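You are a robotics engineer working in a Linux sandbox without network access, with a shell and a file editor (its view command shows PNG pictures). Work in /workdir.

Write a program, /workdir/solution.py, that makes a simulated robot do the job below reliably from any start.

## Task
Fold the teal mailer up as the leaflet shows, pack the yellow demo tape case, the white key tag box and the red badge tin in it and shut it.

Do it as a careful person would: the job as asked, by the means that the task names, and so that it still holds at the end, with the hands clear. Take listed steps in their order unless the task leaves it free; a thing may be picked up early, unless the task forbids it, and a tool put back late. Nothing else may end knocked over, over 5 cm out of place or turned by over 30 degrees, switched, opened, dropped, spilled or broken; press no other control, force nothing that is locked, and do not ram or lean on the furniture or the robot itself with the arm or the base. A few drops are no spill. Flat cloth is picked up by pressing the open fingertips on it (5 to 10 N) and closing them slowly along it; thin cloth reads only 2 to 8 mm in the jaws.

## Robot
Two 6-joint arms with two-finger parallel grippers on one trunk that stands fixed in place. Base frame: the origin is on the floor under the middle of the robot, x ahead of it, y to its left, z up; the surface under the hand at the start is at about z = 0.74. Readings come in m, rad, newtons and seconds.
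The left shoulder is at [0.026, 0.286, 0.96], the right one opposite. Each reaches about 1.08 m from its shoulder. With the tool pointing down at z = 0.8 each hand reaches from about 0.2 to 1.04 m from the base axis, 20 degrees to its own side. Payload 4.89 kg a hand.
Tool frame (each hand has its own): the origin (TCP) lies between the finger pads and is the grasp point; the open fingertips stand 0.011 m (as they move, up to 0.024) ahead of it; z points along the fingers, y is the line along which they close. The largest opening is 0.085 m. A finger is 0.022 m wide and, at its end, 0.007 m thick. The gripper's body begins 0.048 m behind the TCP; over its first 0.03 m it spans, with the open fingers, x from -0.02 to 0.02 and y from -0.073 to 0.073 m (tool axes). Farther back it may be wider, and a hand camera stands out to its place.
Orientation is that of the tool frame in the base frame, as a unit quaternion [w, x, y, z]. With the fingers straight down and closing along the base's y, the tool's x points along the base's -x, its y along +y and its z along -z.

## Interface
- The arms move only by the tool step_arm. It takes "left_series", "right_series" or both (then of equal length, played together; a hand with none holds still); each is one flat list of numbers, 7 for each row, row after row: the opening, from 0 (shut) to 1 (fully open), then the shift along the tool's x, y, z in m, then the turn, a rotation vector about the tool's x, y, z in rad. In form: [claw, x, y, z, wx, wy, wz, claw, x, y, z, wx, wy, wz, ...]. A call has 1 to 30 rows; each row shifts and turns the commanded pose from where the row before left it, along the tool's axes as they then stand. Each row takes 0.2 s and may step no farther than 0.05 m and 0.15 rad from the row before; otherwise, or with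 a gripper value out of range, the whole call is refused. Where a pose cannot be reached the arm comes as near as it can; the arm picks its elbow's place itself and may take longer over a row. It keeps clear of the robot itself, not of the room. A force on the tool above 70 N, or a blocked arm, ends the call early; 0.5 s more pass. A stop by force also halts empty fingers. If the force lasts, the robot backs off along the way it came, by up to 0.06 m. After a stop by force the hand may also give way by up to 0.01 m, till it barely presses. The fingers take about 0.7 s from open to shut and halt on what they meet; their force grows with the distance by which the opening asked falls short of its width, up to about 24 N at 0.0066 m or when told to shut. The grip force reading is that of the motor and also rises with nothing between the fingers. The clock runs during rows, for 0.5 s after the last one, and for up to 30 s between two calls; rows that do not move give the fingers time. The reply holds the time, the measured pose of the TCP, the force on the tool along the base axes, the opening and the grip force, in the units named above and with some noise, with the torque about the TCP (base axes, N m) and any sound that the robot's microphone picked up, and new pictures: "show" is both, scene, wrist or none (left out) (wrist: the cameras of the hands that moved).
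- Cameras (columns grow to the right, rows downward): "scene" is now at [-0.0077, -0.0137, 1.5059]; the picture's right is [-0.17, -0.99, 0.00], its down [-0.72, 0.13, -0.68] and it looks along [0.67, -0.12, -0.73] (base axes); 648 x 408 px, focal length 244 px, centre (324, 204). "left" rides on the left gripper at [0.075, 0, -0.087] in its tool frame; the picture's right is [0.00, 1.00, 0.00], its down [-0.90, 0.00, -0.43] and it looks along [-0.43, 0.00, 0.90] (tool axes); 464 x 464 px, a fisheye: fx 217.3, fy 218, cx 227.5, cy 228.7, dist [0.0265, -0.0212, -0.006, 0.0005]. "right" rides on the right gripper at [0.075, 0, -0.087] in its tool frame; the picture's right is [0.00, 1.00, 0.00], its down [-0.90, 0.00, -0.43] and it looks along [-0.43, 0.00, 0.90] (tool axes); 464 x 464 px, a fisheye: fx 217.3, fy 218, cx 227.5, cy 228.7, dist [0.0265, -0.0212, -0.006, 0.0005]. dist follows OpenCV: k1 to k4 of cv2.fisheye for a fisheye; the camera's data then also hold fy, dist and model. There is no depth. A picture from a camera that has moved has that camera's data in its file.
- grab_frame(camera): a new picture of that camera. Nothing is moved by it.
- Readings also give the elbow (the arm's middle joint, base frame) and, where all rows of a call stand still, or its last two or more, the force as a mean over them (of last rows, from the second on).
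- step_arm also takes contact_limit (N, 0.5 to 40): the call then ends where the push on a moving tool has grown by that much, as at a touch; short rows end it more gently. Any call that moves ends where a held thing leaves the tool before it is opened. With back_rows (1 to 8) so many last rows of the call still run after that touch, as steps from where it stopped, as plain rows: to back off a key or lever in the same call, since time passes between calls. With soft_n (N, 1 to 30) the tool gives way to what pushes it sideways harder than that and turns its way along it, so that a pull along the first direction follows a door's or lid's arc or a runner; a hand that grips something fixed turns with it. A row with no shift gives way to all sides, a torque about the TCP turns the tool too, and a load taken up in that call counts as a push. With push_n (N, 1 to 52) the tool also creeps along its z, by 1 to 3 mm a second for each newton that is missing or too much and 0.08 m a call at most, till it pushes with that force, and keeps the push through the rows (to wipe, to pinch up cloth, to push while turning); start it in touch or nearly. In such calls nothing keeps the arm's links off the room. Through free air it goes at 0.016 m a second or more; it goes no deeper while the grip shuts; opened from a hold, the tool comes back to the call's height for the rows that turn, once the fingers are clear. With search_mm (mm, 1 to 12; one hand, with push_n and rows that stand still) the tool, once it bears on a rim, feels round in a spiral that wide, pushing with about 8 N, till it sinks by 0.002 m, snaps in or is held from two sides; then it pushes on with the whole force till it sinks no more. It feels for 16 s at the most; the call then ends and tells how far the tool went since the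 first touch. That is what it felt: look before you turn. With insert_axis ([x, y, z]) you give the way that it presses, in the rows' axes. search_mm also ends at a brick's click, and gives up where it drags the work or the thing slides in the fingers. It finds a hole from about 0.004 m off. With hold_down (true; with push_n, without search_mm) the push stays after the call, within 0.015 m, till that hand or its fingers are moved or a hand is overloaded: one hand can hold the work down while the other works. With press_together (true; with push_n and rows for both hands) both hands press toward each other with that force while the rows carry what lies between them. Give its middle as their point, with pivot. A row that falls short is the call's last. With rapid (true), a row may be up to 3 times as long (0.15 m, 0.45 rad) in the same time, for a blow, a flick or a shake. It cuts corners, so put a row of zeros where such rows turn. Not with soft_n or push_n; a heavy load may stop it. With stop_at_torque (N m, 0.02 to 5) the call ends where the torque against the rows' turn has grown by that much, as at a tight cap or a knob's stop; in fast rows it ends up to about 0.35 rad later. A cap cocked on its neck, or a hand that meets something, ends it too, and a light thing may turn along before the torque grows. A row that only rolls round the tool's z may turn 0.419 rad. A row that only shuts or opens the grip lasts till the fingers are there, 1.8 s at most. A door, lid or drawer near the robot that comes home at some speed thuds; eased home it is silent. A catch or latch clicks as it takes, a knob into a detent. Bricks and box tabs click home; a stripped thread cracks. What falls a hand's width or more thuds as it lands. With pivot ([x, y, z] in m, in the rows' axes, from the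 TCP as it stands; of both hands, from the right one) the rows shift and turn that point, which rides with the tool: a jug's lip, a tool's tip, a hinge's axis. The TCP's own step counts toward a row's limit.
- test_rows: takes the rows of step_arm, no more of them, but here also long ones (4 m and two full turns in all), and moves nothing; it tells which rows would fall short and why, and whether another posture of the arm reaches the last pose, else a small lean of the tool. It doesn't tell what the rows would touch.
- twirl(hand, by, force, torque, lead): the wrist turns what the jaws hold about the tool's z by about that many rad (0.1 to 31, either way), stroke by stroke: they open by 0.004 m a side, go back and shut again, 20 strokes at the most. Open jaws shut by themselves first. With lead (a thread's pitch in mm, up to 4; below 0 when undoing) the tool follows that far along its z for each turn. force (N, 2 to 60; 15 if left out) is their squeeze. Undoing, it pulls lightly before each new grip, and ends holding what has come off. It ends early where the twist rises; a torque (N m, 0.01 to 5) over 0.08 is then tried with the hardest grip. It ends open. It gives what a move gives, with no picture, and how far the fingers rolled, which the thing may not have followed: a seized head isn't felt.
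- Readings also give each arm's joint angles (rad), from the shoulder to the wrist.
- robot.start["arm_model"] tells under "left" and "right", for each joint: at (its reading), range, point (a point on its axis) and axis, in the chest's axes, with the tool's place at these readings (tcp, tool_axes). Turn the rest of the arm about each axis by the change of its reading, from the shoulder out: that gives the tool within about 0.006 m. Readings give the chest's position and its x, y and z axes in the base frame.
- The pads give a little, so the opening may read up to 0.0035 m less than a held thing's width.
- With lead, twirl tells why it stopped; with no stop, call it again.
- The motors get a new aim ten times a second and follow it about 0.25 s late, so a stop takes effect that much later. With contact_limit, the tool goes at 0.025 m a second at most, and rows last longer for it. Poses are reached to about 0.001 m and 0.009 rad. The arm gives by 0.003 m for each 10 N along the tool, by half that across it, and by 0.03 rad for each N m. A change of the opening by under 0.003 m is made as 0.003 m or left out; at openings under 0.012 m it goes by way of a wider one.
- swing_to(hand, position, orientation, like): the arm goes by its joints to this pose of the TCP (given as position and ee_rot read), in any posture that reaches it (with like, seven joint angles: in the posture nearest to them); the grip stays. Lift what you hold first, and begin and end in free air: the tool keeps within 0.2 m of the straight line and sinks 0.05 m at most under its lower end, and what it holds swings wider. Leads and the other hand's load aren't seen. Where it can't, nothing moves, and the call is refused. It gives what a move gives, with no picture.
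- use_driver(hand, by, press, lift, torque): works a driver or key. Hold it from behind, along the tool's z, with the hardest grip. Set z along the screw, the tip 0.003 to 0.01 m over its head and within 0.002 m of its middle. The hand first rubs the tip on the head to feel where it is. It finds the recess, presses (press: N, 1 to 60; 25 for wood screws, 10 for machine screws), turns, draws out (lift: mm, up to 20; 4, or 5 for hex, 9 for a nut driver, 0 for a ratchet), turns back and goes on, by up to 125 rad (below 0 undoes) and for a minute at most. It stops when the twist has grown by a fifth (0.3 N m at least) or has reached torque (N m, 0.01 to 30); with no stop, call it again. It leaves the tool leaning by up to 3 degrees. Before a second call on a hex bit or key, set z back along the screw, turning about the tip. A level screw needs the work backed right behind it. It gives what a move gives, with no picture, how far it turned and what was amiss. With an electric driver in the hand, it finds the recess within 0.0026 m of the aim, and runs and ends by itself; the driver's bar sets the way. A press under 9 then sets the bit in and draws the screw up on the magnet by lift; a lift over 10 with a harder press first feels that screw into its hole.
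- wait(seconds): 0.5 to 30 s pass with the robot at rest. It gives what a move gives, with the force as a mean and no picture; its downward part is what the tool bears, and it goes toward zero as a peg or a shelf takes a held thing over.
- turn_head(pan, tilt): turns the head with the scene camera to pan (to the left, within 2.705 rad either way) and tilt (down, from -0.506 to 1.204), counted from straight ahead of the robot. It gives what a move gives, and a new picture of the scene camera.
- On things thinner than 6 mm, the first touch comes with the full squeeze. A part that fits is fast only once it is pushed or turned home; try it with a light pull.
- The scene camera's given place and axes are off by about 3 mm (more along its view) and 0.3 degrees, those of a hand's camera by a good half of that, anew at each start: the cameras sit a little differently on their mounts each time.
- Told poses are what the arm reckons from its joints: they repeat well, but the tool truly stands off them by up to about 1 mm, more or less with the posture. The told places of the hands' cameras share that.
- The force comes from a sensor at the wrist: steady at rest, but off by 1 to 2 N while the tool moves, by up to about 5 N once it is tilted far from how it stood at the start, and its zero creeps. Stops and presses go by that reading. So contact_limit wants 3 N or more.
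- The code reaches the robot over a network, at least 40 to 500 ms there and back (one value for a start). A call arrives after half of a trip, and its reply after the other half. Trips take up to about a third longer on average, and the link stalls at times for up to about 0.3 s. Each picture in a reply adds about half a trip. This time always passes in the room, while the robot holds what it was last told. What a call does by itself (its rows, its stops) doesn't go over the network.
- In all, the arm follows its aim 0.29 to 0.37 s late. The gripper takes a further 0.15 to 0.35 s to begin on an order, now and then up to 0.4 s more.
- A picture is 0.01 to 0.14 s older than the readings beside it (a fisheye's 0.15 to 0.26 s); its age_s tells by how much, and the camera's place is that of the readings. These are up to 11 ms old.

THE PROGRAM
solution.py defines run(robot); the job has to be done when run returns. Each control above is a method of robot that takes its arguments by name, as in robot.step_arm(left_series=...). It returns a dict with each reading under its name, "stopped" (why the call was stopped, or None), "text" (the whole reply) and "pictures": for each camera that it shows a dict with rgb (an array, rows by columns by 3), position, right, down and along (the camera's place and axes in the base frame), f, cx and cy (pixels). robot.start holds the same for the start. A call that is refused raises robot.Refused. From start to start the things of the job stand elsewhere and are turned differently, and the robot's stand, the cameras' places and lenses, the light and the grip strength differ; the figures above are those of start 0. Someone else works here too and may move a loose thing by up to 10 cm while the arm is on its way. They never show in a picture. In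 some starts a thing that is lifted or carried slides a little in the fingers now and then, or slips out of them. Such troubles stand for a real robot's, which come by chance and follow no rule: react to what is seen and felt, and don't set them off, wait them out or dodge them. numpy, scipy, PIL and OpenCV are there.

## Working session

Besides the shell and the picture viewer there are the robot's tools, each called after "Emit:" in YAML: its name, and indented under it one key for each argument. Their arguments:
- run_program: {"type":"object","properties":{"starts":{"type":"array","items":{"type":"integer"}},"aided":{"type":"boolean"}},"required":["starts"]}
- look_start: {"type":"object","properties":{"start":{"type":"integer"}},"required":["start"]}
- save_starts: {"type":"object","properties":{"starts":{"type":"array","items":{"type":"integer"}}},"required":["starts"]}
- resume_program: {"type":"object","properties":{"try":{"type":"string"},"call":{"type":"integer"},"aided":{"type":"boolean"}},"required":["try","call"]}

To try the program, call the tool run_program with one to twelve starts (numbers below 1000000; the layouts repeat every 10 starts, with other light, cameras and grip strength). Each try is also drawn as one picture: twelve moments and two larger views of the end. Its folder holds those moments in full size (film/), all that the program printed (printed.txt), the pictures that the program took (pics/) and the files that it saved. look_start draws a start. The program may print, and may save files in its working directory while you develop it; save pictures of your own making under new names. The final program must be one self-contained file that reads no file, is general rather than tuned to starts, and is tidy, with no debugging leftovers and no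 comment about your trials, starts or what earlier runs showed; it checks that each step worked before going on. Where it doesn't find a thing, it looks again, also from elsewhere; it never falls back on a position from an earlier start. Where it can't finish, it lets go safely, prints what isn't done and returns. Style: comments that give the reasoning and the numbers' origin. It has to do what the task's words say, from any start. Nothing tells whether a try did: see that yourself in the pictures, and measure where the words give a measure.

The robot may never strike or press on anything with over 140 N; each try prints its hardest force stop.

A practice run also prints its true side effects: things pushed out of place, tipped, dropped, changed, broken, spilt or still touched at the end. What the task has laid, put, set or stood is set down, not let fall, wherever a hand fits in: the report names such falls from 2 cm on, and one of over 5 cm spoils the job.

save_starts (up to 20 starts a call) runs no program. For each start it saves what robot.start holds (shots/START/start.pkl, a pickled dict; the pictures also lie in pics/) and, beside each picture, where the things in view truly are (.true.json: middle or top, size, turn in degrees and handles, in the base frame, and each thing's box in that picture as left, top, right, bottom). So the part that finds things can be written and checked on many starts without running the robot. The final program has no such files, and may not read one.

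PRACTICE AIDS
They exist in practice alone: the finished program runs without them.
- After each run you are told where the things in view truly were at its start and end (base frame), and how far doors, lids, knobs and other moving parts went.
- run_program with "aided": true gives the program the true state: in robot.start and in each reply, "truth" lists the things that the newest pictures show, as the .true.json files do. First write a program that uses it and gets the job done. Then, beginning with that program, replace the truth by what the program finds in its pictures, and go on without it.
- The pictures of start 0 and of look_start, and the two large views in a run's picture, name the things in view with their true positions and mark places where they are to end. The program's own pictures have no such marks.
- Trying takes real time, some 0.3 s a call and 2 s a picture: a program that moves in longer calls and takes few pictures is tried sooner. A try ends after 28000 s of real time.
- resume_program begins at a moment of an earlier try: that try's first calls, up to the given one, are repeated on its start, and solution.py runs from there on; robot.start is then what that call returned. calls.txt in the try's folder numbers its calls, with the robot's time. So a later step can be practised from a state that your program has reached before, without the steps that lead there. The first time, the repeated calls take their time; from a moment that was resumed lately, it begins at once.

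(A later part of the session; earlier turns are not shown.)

View /workdir/pics/s.png

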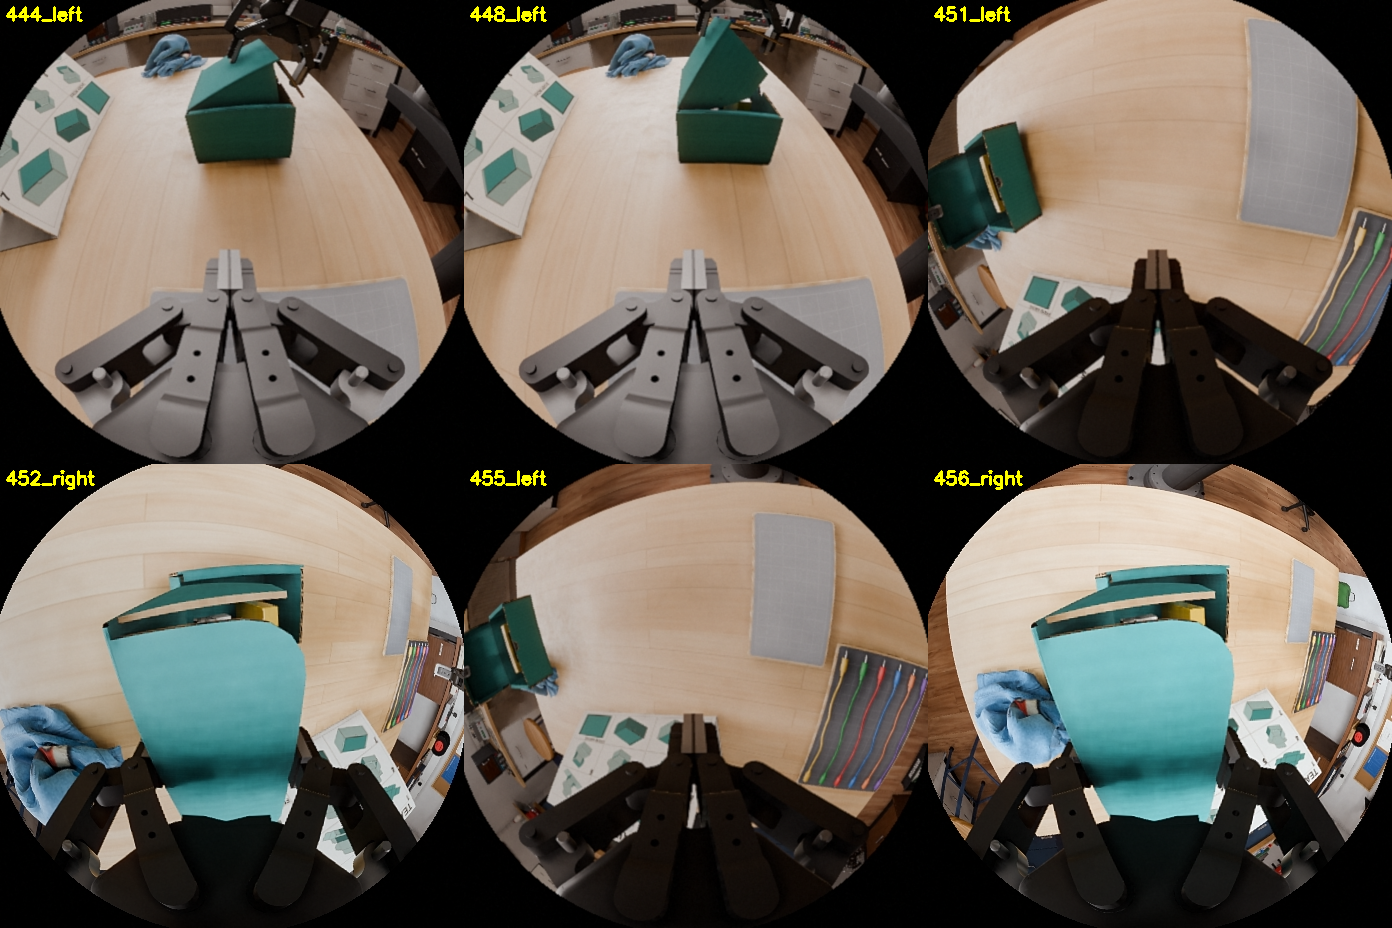

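```bash
cd /workdir && ls && wc -l src/*.py && cat src/a_model.py
```

```text
__pycache__
bak
build.sh
dry.py
dry2.py
geo.py
kin.py
lib.py
pics
resume.sh
runs
shots
solution.py
src
start0
steps.py
t1.py
t2.py
t3.py
t4.py
t5.py
t6.py
t7.py
t8.py
tail_data.py
tail_survey.py
tools
  169 src/a_model.py
  325 src/b_vision.py
  246 src/c_motion.py
  722 src/d_job.py
  132 src/z_dev.py
 1594 total
"""Fold the teal mailer, pack the three things in it and shut it.

Lengths are in mm and angles in degrees. The mailer's frame has its origin on the table under the middle of
the base panel, u to the right, v toward the lid (away from the robot) and w up.

The plan follows the leaflet. A flat panel cannot be pinched off the table, so the blank is first drawn to the
table's near edge, where a finger gets under it. Folded card springs back, so each crease is overbent and held
for a while. The mailer weighs next to nothing: one hand holds it while the other folds.
"""
import itertools
import re
from dataclasses import dataclass, replace

import cv2
import numpy as np
from scipy.spatial.transform import Rotation


class Trouble(Exception):
    """A step did not work out as it should."""


class Slipped(Trouble):
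    """What a hand held is gone from its jaws."""


# ---------------------------------------------------------------------------------------------------- geometry

def vec(*values):
    return np.array(values, float)


def cos(angle):
    return np.cos(np.radians(angle))


def sin(angle):
    return np.sin(np.radians(angle))


def unit(v):
    return np.asarray(v, float) / np.linalg.norm(v)


def turn(angle, axis=(0, 0, 1)):
    return Rotation.from_rotvec(unit(axis) * np.radians(angle)).as_matrix()


def blend(first, second, share):
    """The orientation that lies this share of the way from the first to the second."""
    way = Rotation.from_matrix(first.T @ second).as_rotvec()
    return first @ Rotation.from_rotvec(way * np.clip(share, 0, 1)).as_matrix()


def wrap(angle, low, span=360):
    return (angle - low) % span + low


def densely(corners, spacing):
    """Points along a closed outline, which a fisheye shows as curved."""
    corners = np.asarray(corners, float)
    return np.vstack([np.linspace(a, b, int(np.linalg.norm(b - a) / spacing) + 1, endpoint=False)
                      for a, b in zip(corners, np.roll(corners, -1, 0))])


class Frame:
    """A level frame: its origin in the base frame and its turn about the vertical."""

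    def __init__(self, x, y, z, yaw):
        self.origin, self.yaw, self.axes = vec(x, y, z), yaw, turn(yaw)

    def to_base(self, points):
        return self.origin + np.asarray(points, float) @ self.axes.T

    def from_base(self, points):
        return (np.asarray(points, float) - self.origin) @ self.axes

    def moved(self, u, v, w=0, yaw=0):
        return Frame(*self.to_base((u, v, w)), self.yaw + yaw)

    def offset(self, other):
        """The move that takes this frame to the other."""
        return vec(*self.from_base(other.origin), wrap(other.yaw - self.yaw, -180))

    def agrees(self, other, within, angle):
        u, v, _, yaw = self.offset(other)
        return np.hypot(u, v) < within and abs(yaw) < angle


TABLE = 740     # about; the fingertips measure it before anything depends on it

# The blank, measured in pictures of it lying flat; the card's thickness is what the jaws read on it.
CARD = 2.8
HALF_U, HALF_V = 93.3, 59.0     # the creases round the base
LID_HINGE, LID_DEPTH = 72.7, 114.7
WALL_U = 89.8                   # middle of a finished side wall: outer wall, ears and inner wall
CASE, KEY_BOX, TIN, BOARD = (109, 69, 17), (74, 40, 17), (54, 54, 18), (140, 260, 9)
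SIDES = {'left': -1, 'right': 1}
ENDS = {'front': -1, 'back': 1}


def blank_panels():
    """name: (parent, a point on its crease, the way from the crease into the panel, outline)"""
    def box(u0, u1, v0, v1):
        return [(u0, v0), (u1, v0), (u1, v1), (u0, v1)]

    ear = [(90.5, 62.5), (142, 62.5), (146, 66), (146, 111.5), (121, 126), (90.5, 127)]
    wing = [(82, 134), (92, 135), (105, 141), (120, 152), (133, 166), (144, 182), (144, 215), (82, 238)]
    flap = [(77.5, 245), (77.5, 293), (72.5, 305), (60.5, 310)]
    panels = {
        'base': (None, None, None, box(-HALF_U, HALF_U, -HALF_V, HALF_V)),
        'front wall': ('base', (0, -HALF_V), (0, -1), box(-90.5, 90.5, -HALF_V, -130)),
        'back wall': ('base', (0, HALF_V), (0, 1), box(-90.5, 90.5, HALF_V, 130.3)),
        'lid': ('back wall', (0, 130.3), (0, 1), box(-82, 82, 130.3, 245)),
        'flap': ('lid', (0, 245), (0, 1), flap + [(-u, v) for u, v in flap[::-1]]),
    }
    for side, s in SIDES.items():
        for name, parent, crease, outline in (
                ('front ear', 'front wall', 90.5, [(u, -v) for u, v in ear]),
                ('back ear', 'back wall', 90.5, ear),
                ('wing', 'lid', 82, wing),
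                ('outer wall', 'base', HALF_U, box(HALF_U, 164.3, -60.5, 60.5)),
                ('wall top', f'{side} outer wall', 164.3, box(164.3, 171.3, -55.5, 55.5)),
                ('inner wall', f'{side} wall top', 171.3, box(171.3, 242, -54.5, 54.5))):
            panels[f'{side} {name}'] = (parent, (s * crease, 0), (s, 0), [(s * u, v) for u, v in outline])
    return panels


PANELS = blank_panels()
OUTLINES = {name: densely([(u, v, 0) for u, v in panel[3]], 25) for name, panel in PANELS.items()}


def mailer_faces(folds):
    """Each panel's outline and normal in the mailer's frame, with the creases at these angles."""
    placed = {'base': (np.eye(3), vec(0, 0, CARD / 2))}
    for name, (parent, point, way, _) in PANELS.items():
        if parent:
            bend, point = turn(folds.get(name, 0), (way[1], -way[0], 0)), vec(*point, 0)
            axes, shift = placed[parent]
            placed[name] = axes @ bend, shift + axes @ (point - bend @ point)
    return [(OUTLINES[name] @ axes.T + shift, axes[:, 2]) for name, (axes, shift) in placed.items()]


@dataclass
class Lying:
    """How a thing lies: the frame under its middle, and its extent along that frame's axes."""
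    frame: Frame
    size: tuple

    def covers(self, point, margin=0):
        return bool(np.all(np.abs(self.frame.from_base(point)[:2]) < vec(*self.size[:2]) / 2 + margin))

    def corners(self):
        signs = np.array(list(itertools.product((-0.5, 0.5), (-0.5, 0.5), (0, 1))))
        return self.frame.to_base(signs * self.size)

    def top(self):
        return self.frame.origin[2] + self.size[2]

    def overlaps(self, other):
        """Whether the two, seen from above, come within 3 mm of each other."""
        outline = densely(self.corners()[[0, 2, 6, 4]], 4)
        return self.covers(other.frame.origin) or any(other.covers(point, 3) for point in outline)

    def distance(self, points):
        """From the nearest of these points; below 0 if one is inside."""
        beyond = np.abs(self.frame.from_base(points) - (0, 0, self.size[2] / 2)) - vec(*self.size) / 2
        return (np.linalg.norm(np.maximum(beyond, 0), axis=1) + np.minimum(beyond.max(1), 0)).min()
```

```bash
cd /workdir && cat src/c_motion.py
```

```text
# ------------------------------------------------------------------------------------------------------ moving

OPEN = 85
UP, FRONT = vec(0, 0, 1), vec(0, -1, 0)


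def tool(body, camera=FRONT):
    """Tool axes with the hand's body lying this way from its fingertips, and its camera toward that side."""
    z = -unit(body)
    x = unit(camera - z * (z @ camera))
    return np.stack([x, np.cross(z, x), z], 1)


def leaning(lean, azimuth=-90):
    """Tool axes with the camera at this azimuth from u and the body leaning toward it; the jaws stay level."""
    way = vec(cos(azimuth), sin(azimuth), 0)
    return tool(way * sin(lean) + UP * cos(lean), way)


def leaning_aside(lean, side):
    """Tool axes with the body leaning to the left (side -1) or right (1), and the camera toward the robot."""
    return tool((side * sin(lean), 0, cos(lean)))


def tip_ahead(gap):
    """How far the fingertips stand ahead of the TCP: they swing on links, from 11 mm when open to 24 mm."""
    return np.sqrt(57.5 ** 2 - (gap / 2 - 5.7) ** 2) - 33


@dataclass
class Pose:
    """The middle between the fingertips, the tool's axes and the width between the pads.

    It is given in its own frame or, without one, in the frame that the hands are working in."""
    tip: np.ndarray
    axes: np.ndarray
    gap: float = 0
    frame: Frame = None

    def shifted(self, *by):
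        return replace(self, tip=self.tip + vec(*by))

    def backed(self, by):
        return self.shifted(*(-by * self.axes[:, 2]))

    def opened(self, gap):
        return replace(self, gap=gap)

    def hull(self):
        """Points on the outside of the hand and its camera, in the pose's frame."""
        # Height over the fingertips, half width and half span of pads, links and body, from wrist pictures.
        height, width, span = np.array([
            (0, 11, self.gap / 2 + 7.5), (12, 12, self.gap / 2 + 7.5), (18, 12, self.gap / 2 + 13),
            (40, 12, self.gap / 2 + 15), (47, 13, self.gap / 2 + 30), (60, 20, self.gap / 2 + 31),
            (85, 30, self.gap / 8 + 60), (110, 39, 45), (200, 42, 42)]).T
        rings = [(0, h, np.interp(h, height, width), np.interp(h, height, span)) for h in range(0, 200, 5)]
        rings += [(67, h, 28, 22) for h in range(90, 150, 8)]
        points = np.vstack([densely([(x - a, -b, -h), (x + a, -b, -h), (x + a, b, -h), (x - a, b, -h)], 5)
                            for x, h, a, b in rings])
        return self.tip + points @ self.axes.T


class Crease:
    """A crease of the mailer: a point on it, and the ways its panel runs at 0 and at 90 degrees."""

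    def __init__(self, point, flat, raised):
        self.point, self.flat, self.raised = vec(*point), vec(*flat), vec(*raised)

    def push(self, angle, out, axes, along=(0, 0, 0), off=0):
        """The pose in which shut fingertips bear on the panel's outer face, `out` from the crease."""
        normal = self.flat * sin(angle) - self.raised * cos(angle)
        spot = self.point + along + out * (self.flat * cos(angle) + self.raised * sin(angle))
        # The fingertips' end is a rectangle of 22 by 15 mm, which touches with its nearest edge or corner.
        half, facing = vec(11, 7.5), normal @ axes[:, :2]
        inward = axes[:, :2] @ (half * np.clip(4 * facing, -1, 1))
        return Pose(spot + inward + normal * (CARD / 2 + off + half @ np.abs(facing) - inward @ normal), axes)


class Hand:
    """One gripper. The robot's rows are steps from the commanded pose, so that pose is kept here."""

    def __init__(self, arms, name):
        self.arms, self.name, self.side = arms, name, SIDES[name]
        joint = arms.reply['arm_model'][name]['point'][0]
        self.first_axis = 1000 * (arms.reply['chest position'] + vec(*joint) @ arms.reply['chest axes'])[:2]
        self.gap = min(self.opening(), OPEN)
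        self.gripping = self.pressing = False
        self.held = 0       # the width that the jaws read on what they hold
        self.tcp, self.axes = self.measured()

    def reading(self, name):
        return np.array(self.arms.reply[f'{self.name}_{name}'], float)

    def opening(self):
        return 1000 * float(self.reading('finger_gap'))

    def force(self):
        return self.reading('contact_force')

    def measured(self):
        return 1000 * self.reading('position'), Rotation.from_quat(np.roll(self.reading('ee_rot'), -1)).as_matrix()

    @property
    def pose(self):
        frame = self.arms.frame
        tip = frame.from_base(self.tcp + self.axes[:, 2] * tip_ahead(self.gap))
        return Pose(tip, frame.axes.T @ self.axes, self.gap)

    def aim(self, pose):
        """A pose as the TCP, the axes and the gap in the base frame. Jaws that grip keep their gap."""
        frame, gap = pose.frame or self.arms.frame, self.gap if self.gripping else pose.gap
        axes = frame.axes @ pose.axes
        return frame.to_base(pose.tip) - axes[:, 2] * tip_ahead(gap), axes, gap

    def rows(self, aims, step):
        """The aims split into rows of at most `step` mm and 8 degrees, just within the robot's limit."""
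        rows, tcp, axes = [], self.tcp, self.axes
        for next_tcp, next_axes, gap in aims:
            angle = np.degrees(Rotation.from_matrix(axes.T @ next_axes).magnitude())
            count = int(max(np.linalg.norm(next_tcp - tcp) / step, angle / 8) + 0.999) or 1
            rows += [(tcp + (next_tcp - tcp) * i / count, blend(axes, next_axes, i / count), gap)
                     for i in range(1, count + 1)]
            tcp, axes = next_tcp, next_axes
        return rows

    def series(self, rows):
        numbers, tcp, axes = [], self.tcp, self.axes
        for next_tcp, next_axes, gap in rows:
            numbers += [0 if self.gripping else gap / OPEN, *((next_tcp - tcp) @ axes / 1000),
                        *Rotation.from_matrix(axes.T @ next_axes).as_rotvec()]
            tcp, axes = next_tcp, next_axes
        return [float(number) for number in numbers]

    def go(self, *path, step=45, rest=0):
        self.arms.go({self: path}, step, rest)

    def feel(self, pose, limit=4, step=2):
        """Goes slowly toward the pose; tells whether the hand met something on the way."""
        return self.arms.go({self: [pose]}, step, contact_limit=limit)

    def press(self, force):
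        """Presses straight down, and keeps pressing while the other hand works."""
        still = self.series([(self.tcp, self.axes, self.gap)] * 6)
        self.arms.call('step_arm', **{f'{self.name}_series': still}, push_n=force, hold_down=True,
                       insert_axis=[float(x) for x in -UP @ self.axes])
        self.tcp, self.axes = self.measured()
        self.pressing = True

    def ease_off(self):
        """Lifts a pressing hand till it is free: only then is its measured pose the commanded one again."""
        for _ in range(5):
            if not self.pressing:
                break
            rows = [(self.tcp + UP * rise, self.axes, self.gap) for rise in (11, 22, 22)]
            self.arms.call('step_arm', **{f'{self.name}_series': self.series(rows)})
            self.tcp, self.axes = self.measured()
            self.pressing = bool(self.arms.reply['stopped']) or self.force()[2] > 4
        self.pressing = False

    def grip(self, width):
        """Shuts the jaws on something of this width; tells whether that is what they have."""
        pose = self.pose
        self.gap, self.gripping = width, True
        self.go(pose, rest=4)
        # The pads' give makes the reading up to 3.5 mm short; on card it is true.
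        if max(width / 2, width - 5) < self.opening() < width + 3:
            self.held = self.opening()
        return bool(self.held)

    def release(self, gap):
        pose = self.pose
        self.gripping, self.held = False, 0
        self.go(pose.opened(min(gap, OPEN)), rest=4)

    def reaches(self, *path):
        rows = self.rows([self.aim(pose) for pose in path], 300)
        test = self.arms.robot.test_rows(**{f'{self.name}_series': self.series(rows[-30:])})
        return 'every row is in reach' in test['text']


class Arms:
    """Both hands, with the frame that they work in and what the robot last told."""

    def __init__(self, robot):
        self.robot, self.reply, self.clicks = robot, robot.start, 0
        self.frame = Frame(0, 0, TABLE, -90)
        self.hands = self.left, self.right = Hand(self, 'left'), Hand(self, 'right')

    def other(self, hand):
        return self.left if hand is self.right else self.right

    def call(self, control, **arguments):
        try:
            self.reply = getattr(self.robot, control)(**arguments)
        except self.robot.Refused as refusal:
            raise Trouble(f'the robot refused a move: {refusal}') from refusal
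        self.clicks += ''.join(re.findall(r'heard:.*', self.reply['text'])).count('click')

    def wait(self, seconds):
        self.call('wait', seconds=seconds)

    def look(self, *hands):
        """New views from these hands, taken once they are at rest, as a picture is up to 0.26 s old."""
        self.wait(0.5)
        return [View(self.robot.grab_frame(camera=hand.name)['pictures'][hand.name]) for hand in hands]

    def go(self, paths, step=45, rest=0, **options):
        """Takes each hand through its poses, then rests for some rows. Tells whether a touch ended the move."""
        for hand in paths:
            hand.ease_off()
        plans = {hand: hand.rows([hand.aim(pose) for pose in path], step) for hand, path in paths.items()}
        for _ in range(20):
            length = max(map(len, plans.values()), default=0) + rest
            if not length:
                return False
            plans, rest = {hand: rows + rows[-1:] * (length - len(rows)) for hand, rows in plans.items()}, 0
            self.call('step_arm', **{f'{hand.name}_series': hand.series(rows[:30]) for hand, rows in plans.items()},
                      **options)
            text, stopped = self.reply['text'], self.reply['stopped']
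            touched, short = 'as much as was asked' in text, 'out of reach' in text
            done = int(re.search(r'row (\d+)', text)[1]) if stopped or short else min(length, 30)
            if (stopped or short) and not touched:
                self.wait(0.5)      # stopped at speed, the arm swings back to where it is now commanded
            for hand, rows in plans.items():
                hand.tcp, hand.axes, hand.gap = rows[done - 1]
                if stopped or short:
                    hand.tcp, hand.axes = hand.measured()
            self.check_holds()
            if touched:
                return True
            if short and done == length:
                raise Trouble('a hand cannot reach its place')
            # A light thing that shifts against the fingers stops the call too; then the move goes on.
            if stopped and not short and 'left the tool' not in text:
                raise Trouble('a hand ran into something')
            # So it does after a row on the way that is out of reach, by cutting that corner.
            onward = min(done + 2, length - 1) if short else done - bool(stopped)
            plans = {hand: hand.rows(rows[onward:], 45) for hand, rows in plans.items()}
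        raise Trouble('the arms keep being stopped')

    def check_holds(self):
        for hand in self.hands:
            if hand.held and hand.opening() < max(hand.held / 2, hand.held - 6):
                hand.held = 0
                raise Slipped(f'the {hand.name} hand lost its hold')
```

```bash
cd /workdir && sed -n 1,400p src/d_job.py
```

```text
# ----------------------------------------------------------------------------------------------------- the job

HIGH = 280      # fingertips at this height clear the mailer with its lid up, which is 252 mm high
SURE = 0.6      # things that are where they are thought to be score 0.75 or more
SET_TIME = 6    # seconds in which an overbent crease takes its set; it then rests at 0.59 of the angle


def slanted(angle):
    """The way along the lid or its flap, once that has turned forward from upright by this angle."""
    return vec(0, -sin(angle), cos(angle))


def outward(angle):
    """The outer normal of such a panel."""
    return vec(0, cos(angle), sin(angle))


class Job:
    """The steps of the job. The hands work in the mailer's frame, which each look at the mailer brings up to date."""

    def __init__(self, robot):
        self.arms = Arms(robot)
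        self.hands = self.left, self.right = self.arms.hands
        self.edge = self.board = self.work_spot = None
        self.folds = {}
        self.last_seen = {}
        self.packed = {}                # each thing's offset from the mailer's frame, and its extent

    @property
    def frame(self):
        return self.arms.frame

    def steps(self):
        return [('find the mailer, the table edge and the order board', self.survey),
                ('draw the blank to the table edge', self.place_blank),
                ('fold up the back and front walls', self.fold_end_walls),
                ('fold in the ears', self.fold_ears),
                ('fold and lock the side walls', self.fold_side_walls),
                *((f'pack the {thing.name}', lambda thing=thing: self.pack(thing)) for thing in THINGS),
                ('fold the wings and the flap of the lid', self.fold_lid_panels),
                ('shut the lid', self.shut_lid)]

    # ---- finding the mailer

    def overviews(self):
        """Views of the table from both hands, from one place after another."""
        for x, y in ((750, 0), (820, -100), (680, 100), (680, -100), (820, 100)):
            place = Frame(x, y, self.frame.origin[2], -90)
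            self.arms.go({hand: [Pose(vec(180 * hand.side, 0, HIGH), tool(UP), OPEN, place)] for hand in self.hands})
            yield self.arms.look(*self.hands)

    def blank_in(self, views):
        """Takes over the flat blank's frame from these views, if they show it."""
        frame, _ = fit_mailer(views, search_blank(views, self.frame.origin[2]), {})
        if found := mailer_match(views, frame, {}) > 0.8:
            self.arms.frame = frame
        return found

    def find_blank(self):
        if not self.blank_in(self.arms.look(*self.hands)) and not any(map(self.blank_in, self.overviews())):
            raise Trouble('the flat blank is not to be seen')

    def survey(self):
        found, level = False, self.frame.origin[2]
        for views in self.overviews():
            found = self.blank_in(views) or found
            first, second = (find_table_edge(view, level) for view in views)
            if first and second and abs(first.offset(second)[1]) < 15:
                self.edge = first.moved(*first.offset(second) / 2)
            area = Frame(*views[0].place[:2] + (80, 0), level + BOARD[2], -90)
            for thing in THINGS:
                certainty, lying = thing.search(views[:1], area, (250, 250))
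                if certainty > SURE:
                    self.last_seen[thing] = lying
            if self.last_seen and not self.board:
                x, y, _ = np.median([lying.frame.origin for lying in self.last_seen.values()], 0)
                self.board = find_board(views[0], Frame(x, y, level, -90))
            if found and self.edge and self.board:
                break
        else:
            raise Trouble('one of them is not to be seen')
        # The front wall hangs over the edge, and the left panel, which reaches 244 mm out, stays 30 mm off the board.
        rightmost = self.edge.from_base(self.board.corners())[:, 0].max()
        self.work_spot = self.edge.moved(rightmost + 244 + 30, 38)

    def lookout(self, hand):
        """Beside the mailer and clear of it however it is folded, with the camera between front and back wall."""
        return Pose(vec(215 * hand.side, 60, 160), tool((0.4 * hand.side, 0, 1)))

    def inspect(self, *creases, hands=None):
        """Brings the mailer's frame, and the angles of these creases, up to date."""
        hands = hands or [hand for hand in self.hands if not hand.gripping]
        for further in (130, 0) if {'flap', 'left wing', 'right wing'} & set(creases) else (0, 130):
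            self.arms.go({hand: [self.lookout(hand).backed(further)] for hand in hands})
            if self.mailer_in(self.arms.look(*hands), creases):
                return
        raise Trouble('the mailer is not where or as it should be')

    def mailer_in(self, views, creases):
        for view, lying in itertools.product(views, self.contents()):
            view.disregard(lying)
        # The lid is the largest panel in view, so its lean is always fitted. Till the side walls are locked it
        # leans with the back wall.
        loose = sorted({'lid' if 'lid' in self.folds else 'back wall', *creases})
        frame, folds = fit_mailer(views, self.frame, self.folds, loose)
        if mailer_match(views, frame, folds) < 0.8:
            return False
        # Seen from both sides the mailer's place is good to 2 mm. From one side, with the error of a single
        # camera, it is good to 4 mm, and only tells whether the mailer has moved.
        if len(views) > 1 or not self.frame.agrees(frame, 6, 2.5):
            self.arms.frame = frame
        self.folds = folds
        return True

    def fold(self, crease, rest, least, action):
        """Repeats the action till the crease, which should come to rest at `rest`, is seen at `least` or more."""
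        for _ in range(3):
            action()
            self.folds[crease] = rest
            self.inspect(crease)
            if self.folds[crease] >= least:
                return
        raise Trouble(f'the {crease} does not stay folded')

    # ---- the flat blank

    def place_blank(self):
        """Fingertips slip on the card, so the blank is drawn by the inner corners between its ears and side panels."""
        for _ in range(8):
            if self.frame.agrees(self.work_spot, 8, 2.5):
                return
            # With the tool nearly upright a hand reaches 935 mm from its arm's first axis.
            beyond = np.linalg.norm(self.frame.to_base((-162, 79, 0))[:2] - self.left.first_axis) - 935
            if beyond > 0:
                self.swing_blank(beyond)
            else:
                self.draw_blank()
            self.find_blank()
        raise Trouble('the blank does not come to its place')

    def blank_stayed(self, *hands):
        views = self.arms.look(*hands)
        frame, _ = fit_mailer(views, self.frame, {})
        return self.frame.agrees(frame, 7, 3) and mailer_match(views, frame, {}) > 0.8

    def swing_blank(self, beyond):
        """The right hand draws the far left corner toward its goal till the left hand can reach it."""
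        hand, axes, hook = self.right, tool((0.04, -0.2, 1)), vec(-155, 72, 0)
        clear = Pose(hook + (-7, 7, 0), axes)
        hand.go(clear.shifted(0, 0, 90), clear.shifted(0, 0, 20))
        if hand.feel(clear.shifted(0, 0, -15), 3.5) and self.blank_stayed(hand):
            hooked = Pose(hook + UP * (hand.pose.tip[2] - 0.5), axes)
            way = (self.frame.from_base(self.work_spot.to_base(hook)) - hook) * (1, 1, 0)
            way = unit(way) * min(1.3 * beyond + 20, np.linalg.norm(way) - 30)
            # The finger turns as the blank will, whose friction acts at a point (146, -15) from the corner
            # with a radius of gyration of 140 mm.
            swing = -np.degrees((146 * way[1] + 15 * way[0]) / (140 ** 2 + 146 ** 2 + 15 ** 2))
            drawn = Pose(hooked.tip + way, turn(swing) @ axes)
            hand.go(hooked, drawn, step=10)
            hand.go(drawn.shifted(*turn(swing) @ (-4, 4, 3)))
        hand.go(hand.pose.shifted(0, 0, 90), Pose(hand.pose.tip * (1, 1, 0) + (160, 20, 160), tool(UP)))

    def draw_blank(self):
        """Both hands draw the blank to its place; one that is too near is first pushed back by its front corners."""
        pull = all(self.work_spot.from_base(self.frame.to_base((u, 72, 0)))[1] > 72 for u in (-155, 155))
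        end, goal = (1, self.work_spot) if pull else (-1, self.work_spot.moved(0, 30))

        def corner(hand, clear, height, frame=None):
            axes = leaning(6 if hand is self.left else 0)   # the left hand has the longer way
            return Pose(vec(hand.side * (154.5 + clear), end * (72 + clear), height), axes, 0, frame)

        self.arms.go({hand: [corner(hand, 7, 110)] for hand in self.hands})
        planned = self.frame
        if not self.blank_in(self.arms.look(*self.hands)) or not planned.agrees(self.frame, 20, 5):
            return
        self.arms.go({hand: [corner(hand, 7, 20)] for hand in self.hands})
        touched = [hand.feel(corner(hand, 7, -15 if pull else -5), 3.5) for hand in self.hands]
        heights = {hand: hand.pose.tip[2] for hand in self.hands}
        if all(touched) and np.ptp(list(heights.values())) < 2.5:
            rise = np.mean(list(heights.values())) - 0.3    # the pads' edges touch before their middle
            self.arms.frame = self.frame.moved(0, 0, rise)
            heights = {hand: height - rise for hand, height in heights.items()}
        if self.blank_stayed(*self.hands):
            u, v, _, yaw = self.frame.offset(goal)
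            length = np.hypot(u, v) + 2.7 * abs(yaw)        # the corners stand 2.7 mm a degree from the middle
            # The turn is done early, and a bow to the right keeps the swinging panels off the board.
            way = [self.frame.moved(u * t + min(30, abs(yaw)) * sin(180 * t), v * t, 0, yaw * min(1, 1.3 * t))
                   for t in [0, 0, *np.linspace(0, 1, int(length / 7) + 2)]]
            self.arms.go({hand: [corner(hand, 0, heights[hand] - 0.5, frame) for frame in way]
                          for hand in self.hands}, rest=2)
            self.arms.frame = way[-1]
        self.arms.go({hand: [corner(hand, 5, heights[hand] + 2), corner(hand, 5, 110)] for hand in self.hands})

    # ---- front and back walls

    def pin(self, hand, u, v, axes, force):
        """Holds the flat card down with shut fingertips."""
        hand.go(Pose(vec(u, v, 20), axes))
        if not hand.feel(Pose(vec(u, v, -2), axes)):
            raise Trouble('there is no card to hold down')
        hand.press(force)

    def fold_end_walls(self):
        self.fold('back wall', 88, 78, self.raise_back_wall)
        self.fold('front wall', 88, 76, self.raise_front_wall)

    def raise_back_wall(self):
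        """The base is pinned while the wall comes up, then a side panel, to leave room for overbending."""
        left, right, crease = self.left, self.right, Crease((0, HALF_V, CARD / 2), (0, 1, 0), UP)
        low, steep = tool((0.9, -0.03, 0.43), UP), tool((0.45, 0.35, 0.82), vec(-1, 0, 0))
        on_base, on_side = tool((-0.25, -0.7, 1)), tool((-0.35, -0.1, 1), vec(-1, 0, 0))

        def lifting(angle, out=218, u=45):
            return crease.push(angle, out, blend(low, steep, (angle - 70) / 45), (u, 0, 0))

        def overbending(angle):
            # Past 135 degrees the finger slides toward the crease and so pushes straight down; friction holds that.
            return crease.push(angle, np.interp(angle, (118, 135, 160), (70, 64, 48)), steep, (-15, 0, 0))

        if self.folds.get('back wall', 0) < 25:
            # Pressing the overhanging front wall tips the far end up, and the right finger slips under the flap.
            self.place_blank()
            lever = Pose(vec(-20, -115, 14), tool((-0.25, -0.5, 1)))
            self.arms.go({left: [lever.shifted(0, 0, 96), lever],
                          right: [Pose(vec(125, 280, 120), low), Pose(vec(110, 280, 18), low)]})
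            left.go(lever.shifted(0, 0, -31), step=4, rest=2)
            right.go(Pose(vec(45, 280, 18), low), step=12)
            left.go(lever, step=5)
            left.go(lever.shifted(0, 15, 36), Pose(vec(10, -5, 45), on_base))
            self.pin(left, 10, -5, on_base, 32)
            right.go(*map(lifting, range(10, 121, 10)), step=15, rest=6)
            right.go(*map(lifting, range(110, 49, -10)), step=20)
            left.go(Pose(vec(-30, -30, 60), on_base))
        else:
            under = min(50, self.folds['back wall'] - 12)
            right.go(Pose(vec(260, 60, 140), low), lifting(under, u=230), lifting(under), lifting(50))
        left.go(Pose(vec(-192, -3, 45), on_side))
        self.pin(left, -190, -3, on_side, 38)
        right.go(*map(lifting, range(60, 101, 10)), lifting(108, 218, 40), lifting(114, 190, 30),
                 lifting(116, 130, 15), lifting(118, 70, -10), step=15)
        right.go(*map(overbending, (126, 135, 145, 158)), step=5, rest=2)
        self.arms.wait(SET_TIME + 1)
        right.go(*map(overbending, (150, 145, 135, 125, 115)), Pose(vec(10, 90, 62), steep),
                 Pose(vec(60, 140, 70), steep), step=8)
        right.go(Pose(vec(220, 130, 140), steep), step=20)
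        right.go(Pose(vec(260, 60, 140), tool((0.35, 0, 1), vec(-1, -1, 0))))
        self.folds.update({f'{side} back ear': -16 for side in SIDES})     # the side panels have pushed them back

    def raise_front_wall(self):
        """As the back wall, but the finger comes from below the table's edge."""
        left, right, crease = self.left, self.right, Crease((-30, -HALF_V, CARD / 2), FRONT, UP)
        low, middle, steep = tool((-0.3, -0.65, 1)), tool((-0.3, -0.45, 1)), tool((-0.35, -0.25, 1))
        holding = tool((0.35, -0.12, 1))

        def lifting(angle):
            # While the wall is low it rests on the finger's back, so the tips stay below it.
            return crease.push(angle, 58, blend(low, middle, (angle - 40) / 50), off=max(0, 55 - angle) / 3.5)

        def overbending(angle):
            out = np.interp(angle, (90, 118, 135, 160), (58, 67, 63, 48))
            return crease.push(angle, out, blend(middle, steep, (angle - 90) / 50))

        self.arms.go({left: [Pose(vec(-100, -160, 90), low), Pose(vec(-35, -160, 40), low)],
                      right: [Pose(vec(190, -5, 90), holding), Pose(vec(90, 0, 50), holding)]})
        self.pin(right, 58, 2, holding, 30)
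        left.go(Pose(vec(-35, -150, -22), low), Pose(vec(-35, -126, -24), low), step=15)
        left.go(*map(lifting, range(0, 101, 10)), step=8, rest=3)
        left.go(*map(lifting, range(90, 39, -10)), step=10)
        right.go(Pose(vec(62, 2, 30), holding), Pose(vec(190, -3, 30), holding))
        self.pin(right, 190, -3, holding, 38)
        left.go(*map(lifting, range(50, 91, 10)), step=8)
        left.go(*map(overbending, (100, 110, 118, 126, 135, 145, 158)), step=5, rest=2)
        self.arms.wait(SET_TIME + 1)
        left.go(*map(overbending, (150, 145, 135, 125, 110, 95, 80)), Pose(vec(-35, -115, 70), middle), step=8)
        left.go(Pose(vec(-60, -115, 120), middle))
        self.folds.update({f'{side} front ear': -11 for side in SIDES})

    # ---- holding the mailer by a wall

    def take_wall(self, hand, grasp, width, approach):
        for _ in range(3):
            hand.go(*approach)
            if not hand.feel(grasp, 6, step=5) and hand.grip(width):
                self.inspect()
                return
            self.leave_wall(hand)
        raise Trouble('a wall of the mailer cannot be gripped')

    def take_front_wall(self, hand):
        s = hand.side
        grasp = Pose(vec(33 * s, -HALF_V, 46), tool((0.3 * s, 0, 1), vec(s, 0, 0)), 42)
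        self.take_wall(hand, grasp, CARD, (replace(grasp, tip=vec(200 * s, -45, 150)), grasp.shifted(42 * s, -3, 94),
                                           grasp.shifted(11 * s, -2, 40)))

    def take_side_wall(self, hand):
        """The body leans toward the robot, out of the way of the lid's wing."""
        s = hand.side
        grasp = Pose(vec(WALL_U * s, -30, 50), leaning(15), 28)
        self.take_wall(hand, grasp, 9.5, (grasp.shifted(110 * s, -20, 100), grasp.backed(50), grasp.backed(35)))

    def leave_wall(self, hand):
        hand.release(30)
        hand.go(hand.pose.backed(65), step=25)
        hand.go(replace(hand.pose, tip=vec(220 * hand.side, -35, 145)))
        self.inspect()

    def slide_mailer(self, holder, *way):
        holder.go(*(replace(holder.pose, frame=frame) for frame in way), step=10, rest=2)
        self.arms.frame = way[-1]

    # ---- ears and side walls

    def fold_ears(self):
        for hand in (self.right, self.left):
            holder = self.arms.other(hand)
            if hand.gripping:
                self.leave_wall(hand)
            self.take_front_wall(holder)
            for end in ENDS:
                self.fold(f'{hand.name} {end} ear', 86, 60, lambda: self.overbend_ear(hand, ENDS[end]))

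    def overbend_ear(self, hand, end):
        """The finger works 15 mm up the ear, where its push does not bend the wall."""
        s, wall = hand.side, 90 if end < 0 else 85
        up, inward = vec(0, end * cos(wall), sin(wall)), vec(0, -end * sin(wall), cos(wall))
        crease, axes = Crease((90.5 * s, HALF_V * end, CARD / 2), (s, 0, 0), inward), tool((s, 0, 0.95))

        def at(angle, off=0):
            return crease.push(angle, 44, axes, 15 * up, off)

        behind = at(-36, 8)
        hand.go(Pose(vec(215 * s, 0, 110), axes), Pose(vec(200 * s, behind.tip[1], 80), axes), behind)
        hand.go(*map(at, (*range(-30, 140, 15), 152)), step=8)
        self.arms.wait(SET_TIME)
        hand.go(*map(at, range(137, 70, -15)), Pose(vec(150 * s, 15 * end, 50), axes), step=12)

    def nudge_back_wall(self, hand):
        """Folding the ears leaves the back wall leaning out, and its ear would then jam the side wall."""
        s, axes = hand.side, tool((hand.side, 0, 0.95))

        def at(u, v):
            return Pose(vec(u * s, v, 142), axes)

        hand.go(at(215, 60), at(195, 150), at(120, 150))
        hand.go(at(120, 100), step=15)
        hand.go(at(120, HALF_V), step=5, rest=6)
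        hand.go(at(120, 80), step=3)
        hand.go(at(130, 100), at(200, 100), at(220, 0))

    def fold_side_walls(self):
        # With 18 mm of table left before the middle, a finger gets under the front third of the side panels.
        self.slide_mailer(self.right, self.work_spot.moved(0, -20, self.work_spot.offset(self.frame)[2]))
        self.nudge_back_wall(self.left)
        self.inspect()
        self.lock_side_wall(self.left)
        self.leave_wall(self.right)
        self.take_front_wall(self.left)
        self.lock_side_wall(self.right)
        # The mailer goes fully onto the table, to where the left hand reaches into it and the right one has room.
        x, y, z = self.work_spot.origin
        u, v, _ = self.frame.from_base((max(x + 47, 685), max(y, -200), z))
        self.slide_mailer(self.left, self.frame.moved(0, min(v, 80)), self.frame.moved(u, v))
        self.leave_wall(self.left)

    def lock_side_wall(self, hand):
        """Rolls the side panel over the ears and squeezes it; a press on its top then clicks its tabs home."""
        s, holder, clicks = hand.side, self.arms.other(hand), self.arms.clicks
        above = Pose(vec(WALL_U * s, 0, 92), tool(UP), 40)
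        deep = above.shifted(0, 0, -73)
        self.roll_side_wall(hand)
        for attempt in range(3):
            if attempt:
                hand.go(above)
                hand.go(deep, step=8)
            # Outer wall, ears and inner wall read 9 mm together.
            if not hand.grip(9) or hand.held < 7:
                raise Trouble(f'the {hand.name} inner wall has not come down')
            if self.arms.clicks == clicks and (hand is self.left or attempt):
                # The tabs miss their slots while the back wall leans. The squeeze holds the mailer meanwhile.
                grasp = holder.pose.opened(42)
                holder.release(34)
                holder.go(holder.pose.backed(70), replace(holder.pose, tip=vec(-220 * s, -20, 140)))
                self.nudge_back_wall(holder)
                holder.go(grasp.shifted(-42 * s, -3, 94), grasp.shifted(-11 * s, -2, 40), grasp)
                if not holder.grip(CARD):
                    raise Trouble('the front wall cannot be gripped again')
            hand.release(40)
            hand.go(above)
            on_top = Pose(vec(88.5 * s, 0, 88), tool(UP))
            hand.go(on_top, rest=3)
            if hand.feel(on_top.shifted(0, 0, -18)):
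                hand.press(20)
            hand.go(on_top.shifted(0, 0, 25))
            if self.arms.clicks > clicks:
                break
        else:
            raise Trouble(f'the {hand.name} side wall does not click home')
        # The locked wall clamps the ears, and they square up the end walls.
        self.folds.update({f'{hand.name} {part}': 90 for part in ('outer wall', 'wall top', 'inner wall')})
```

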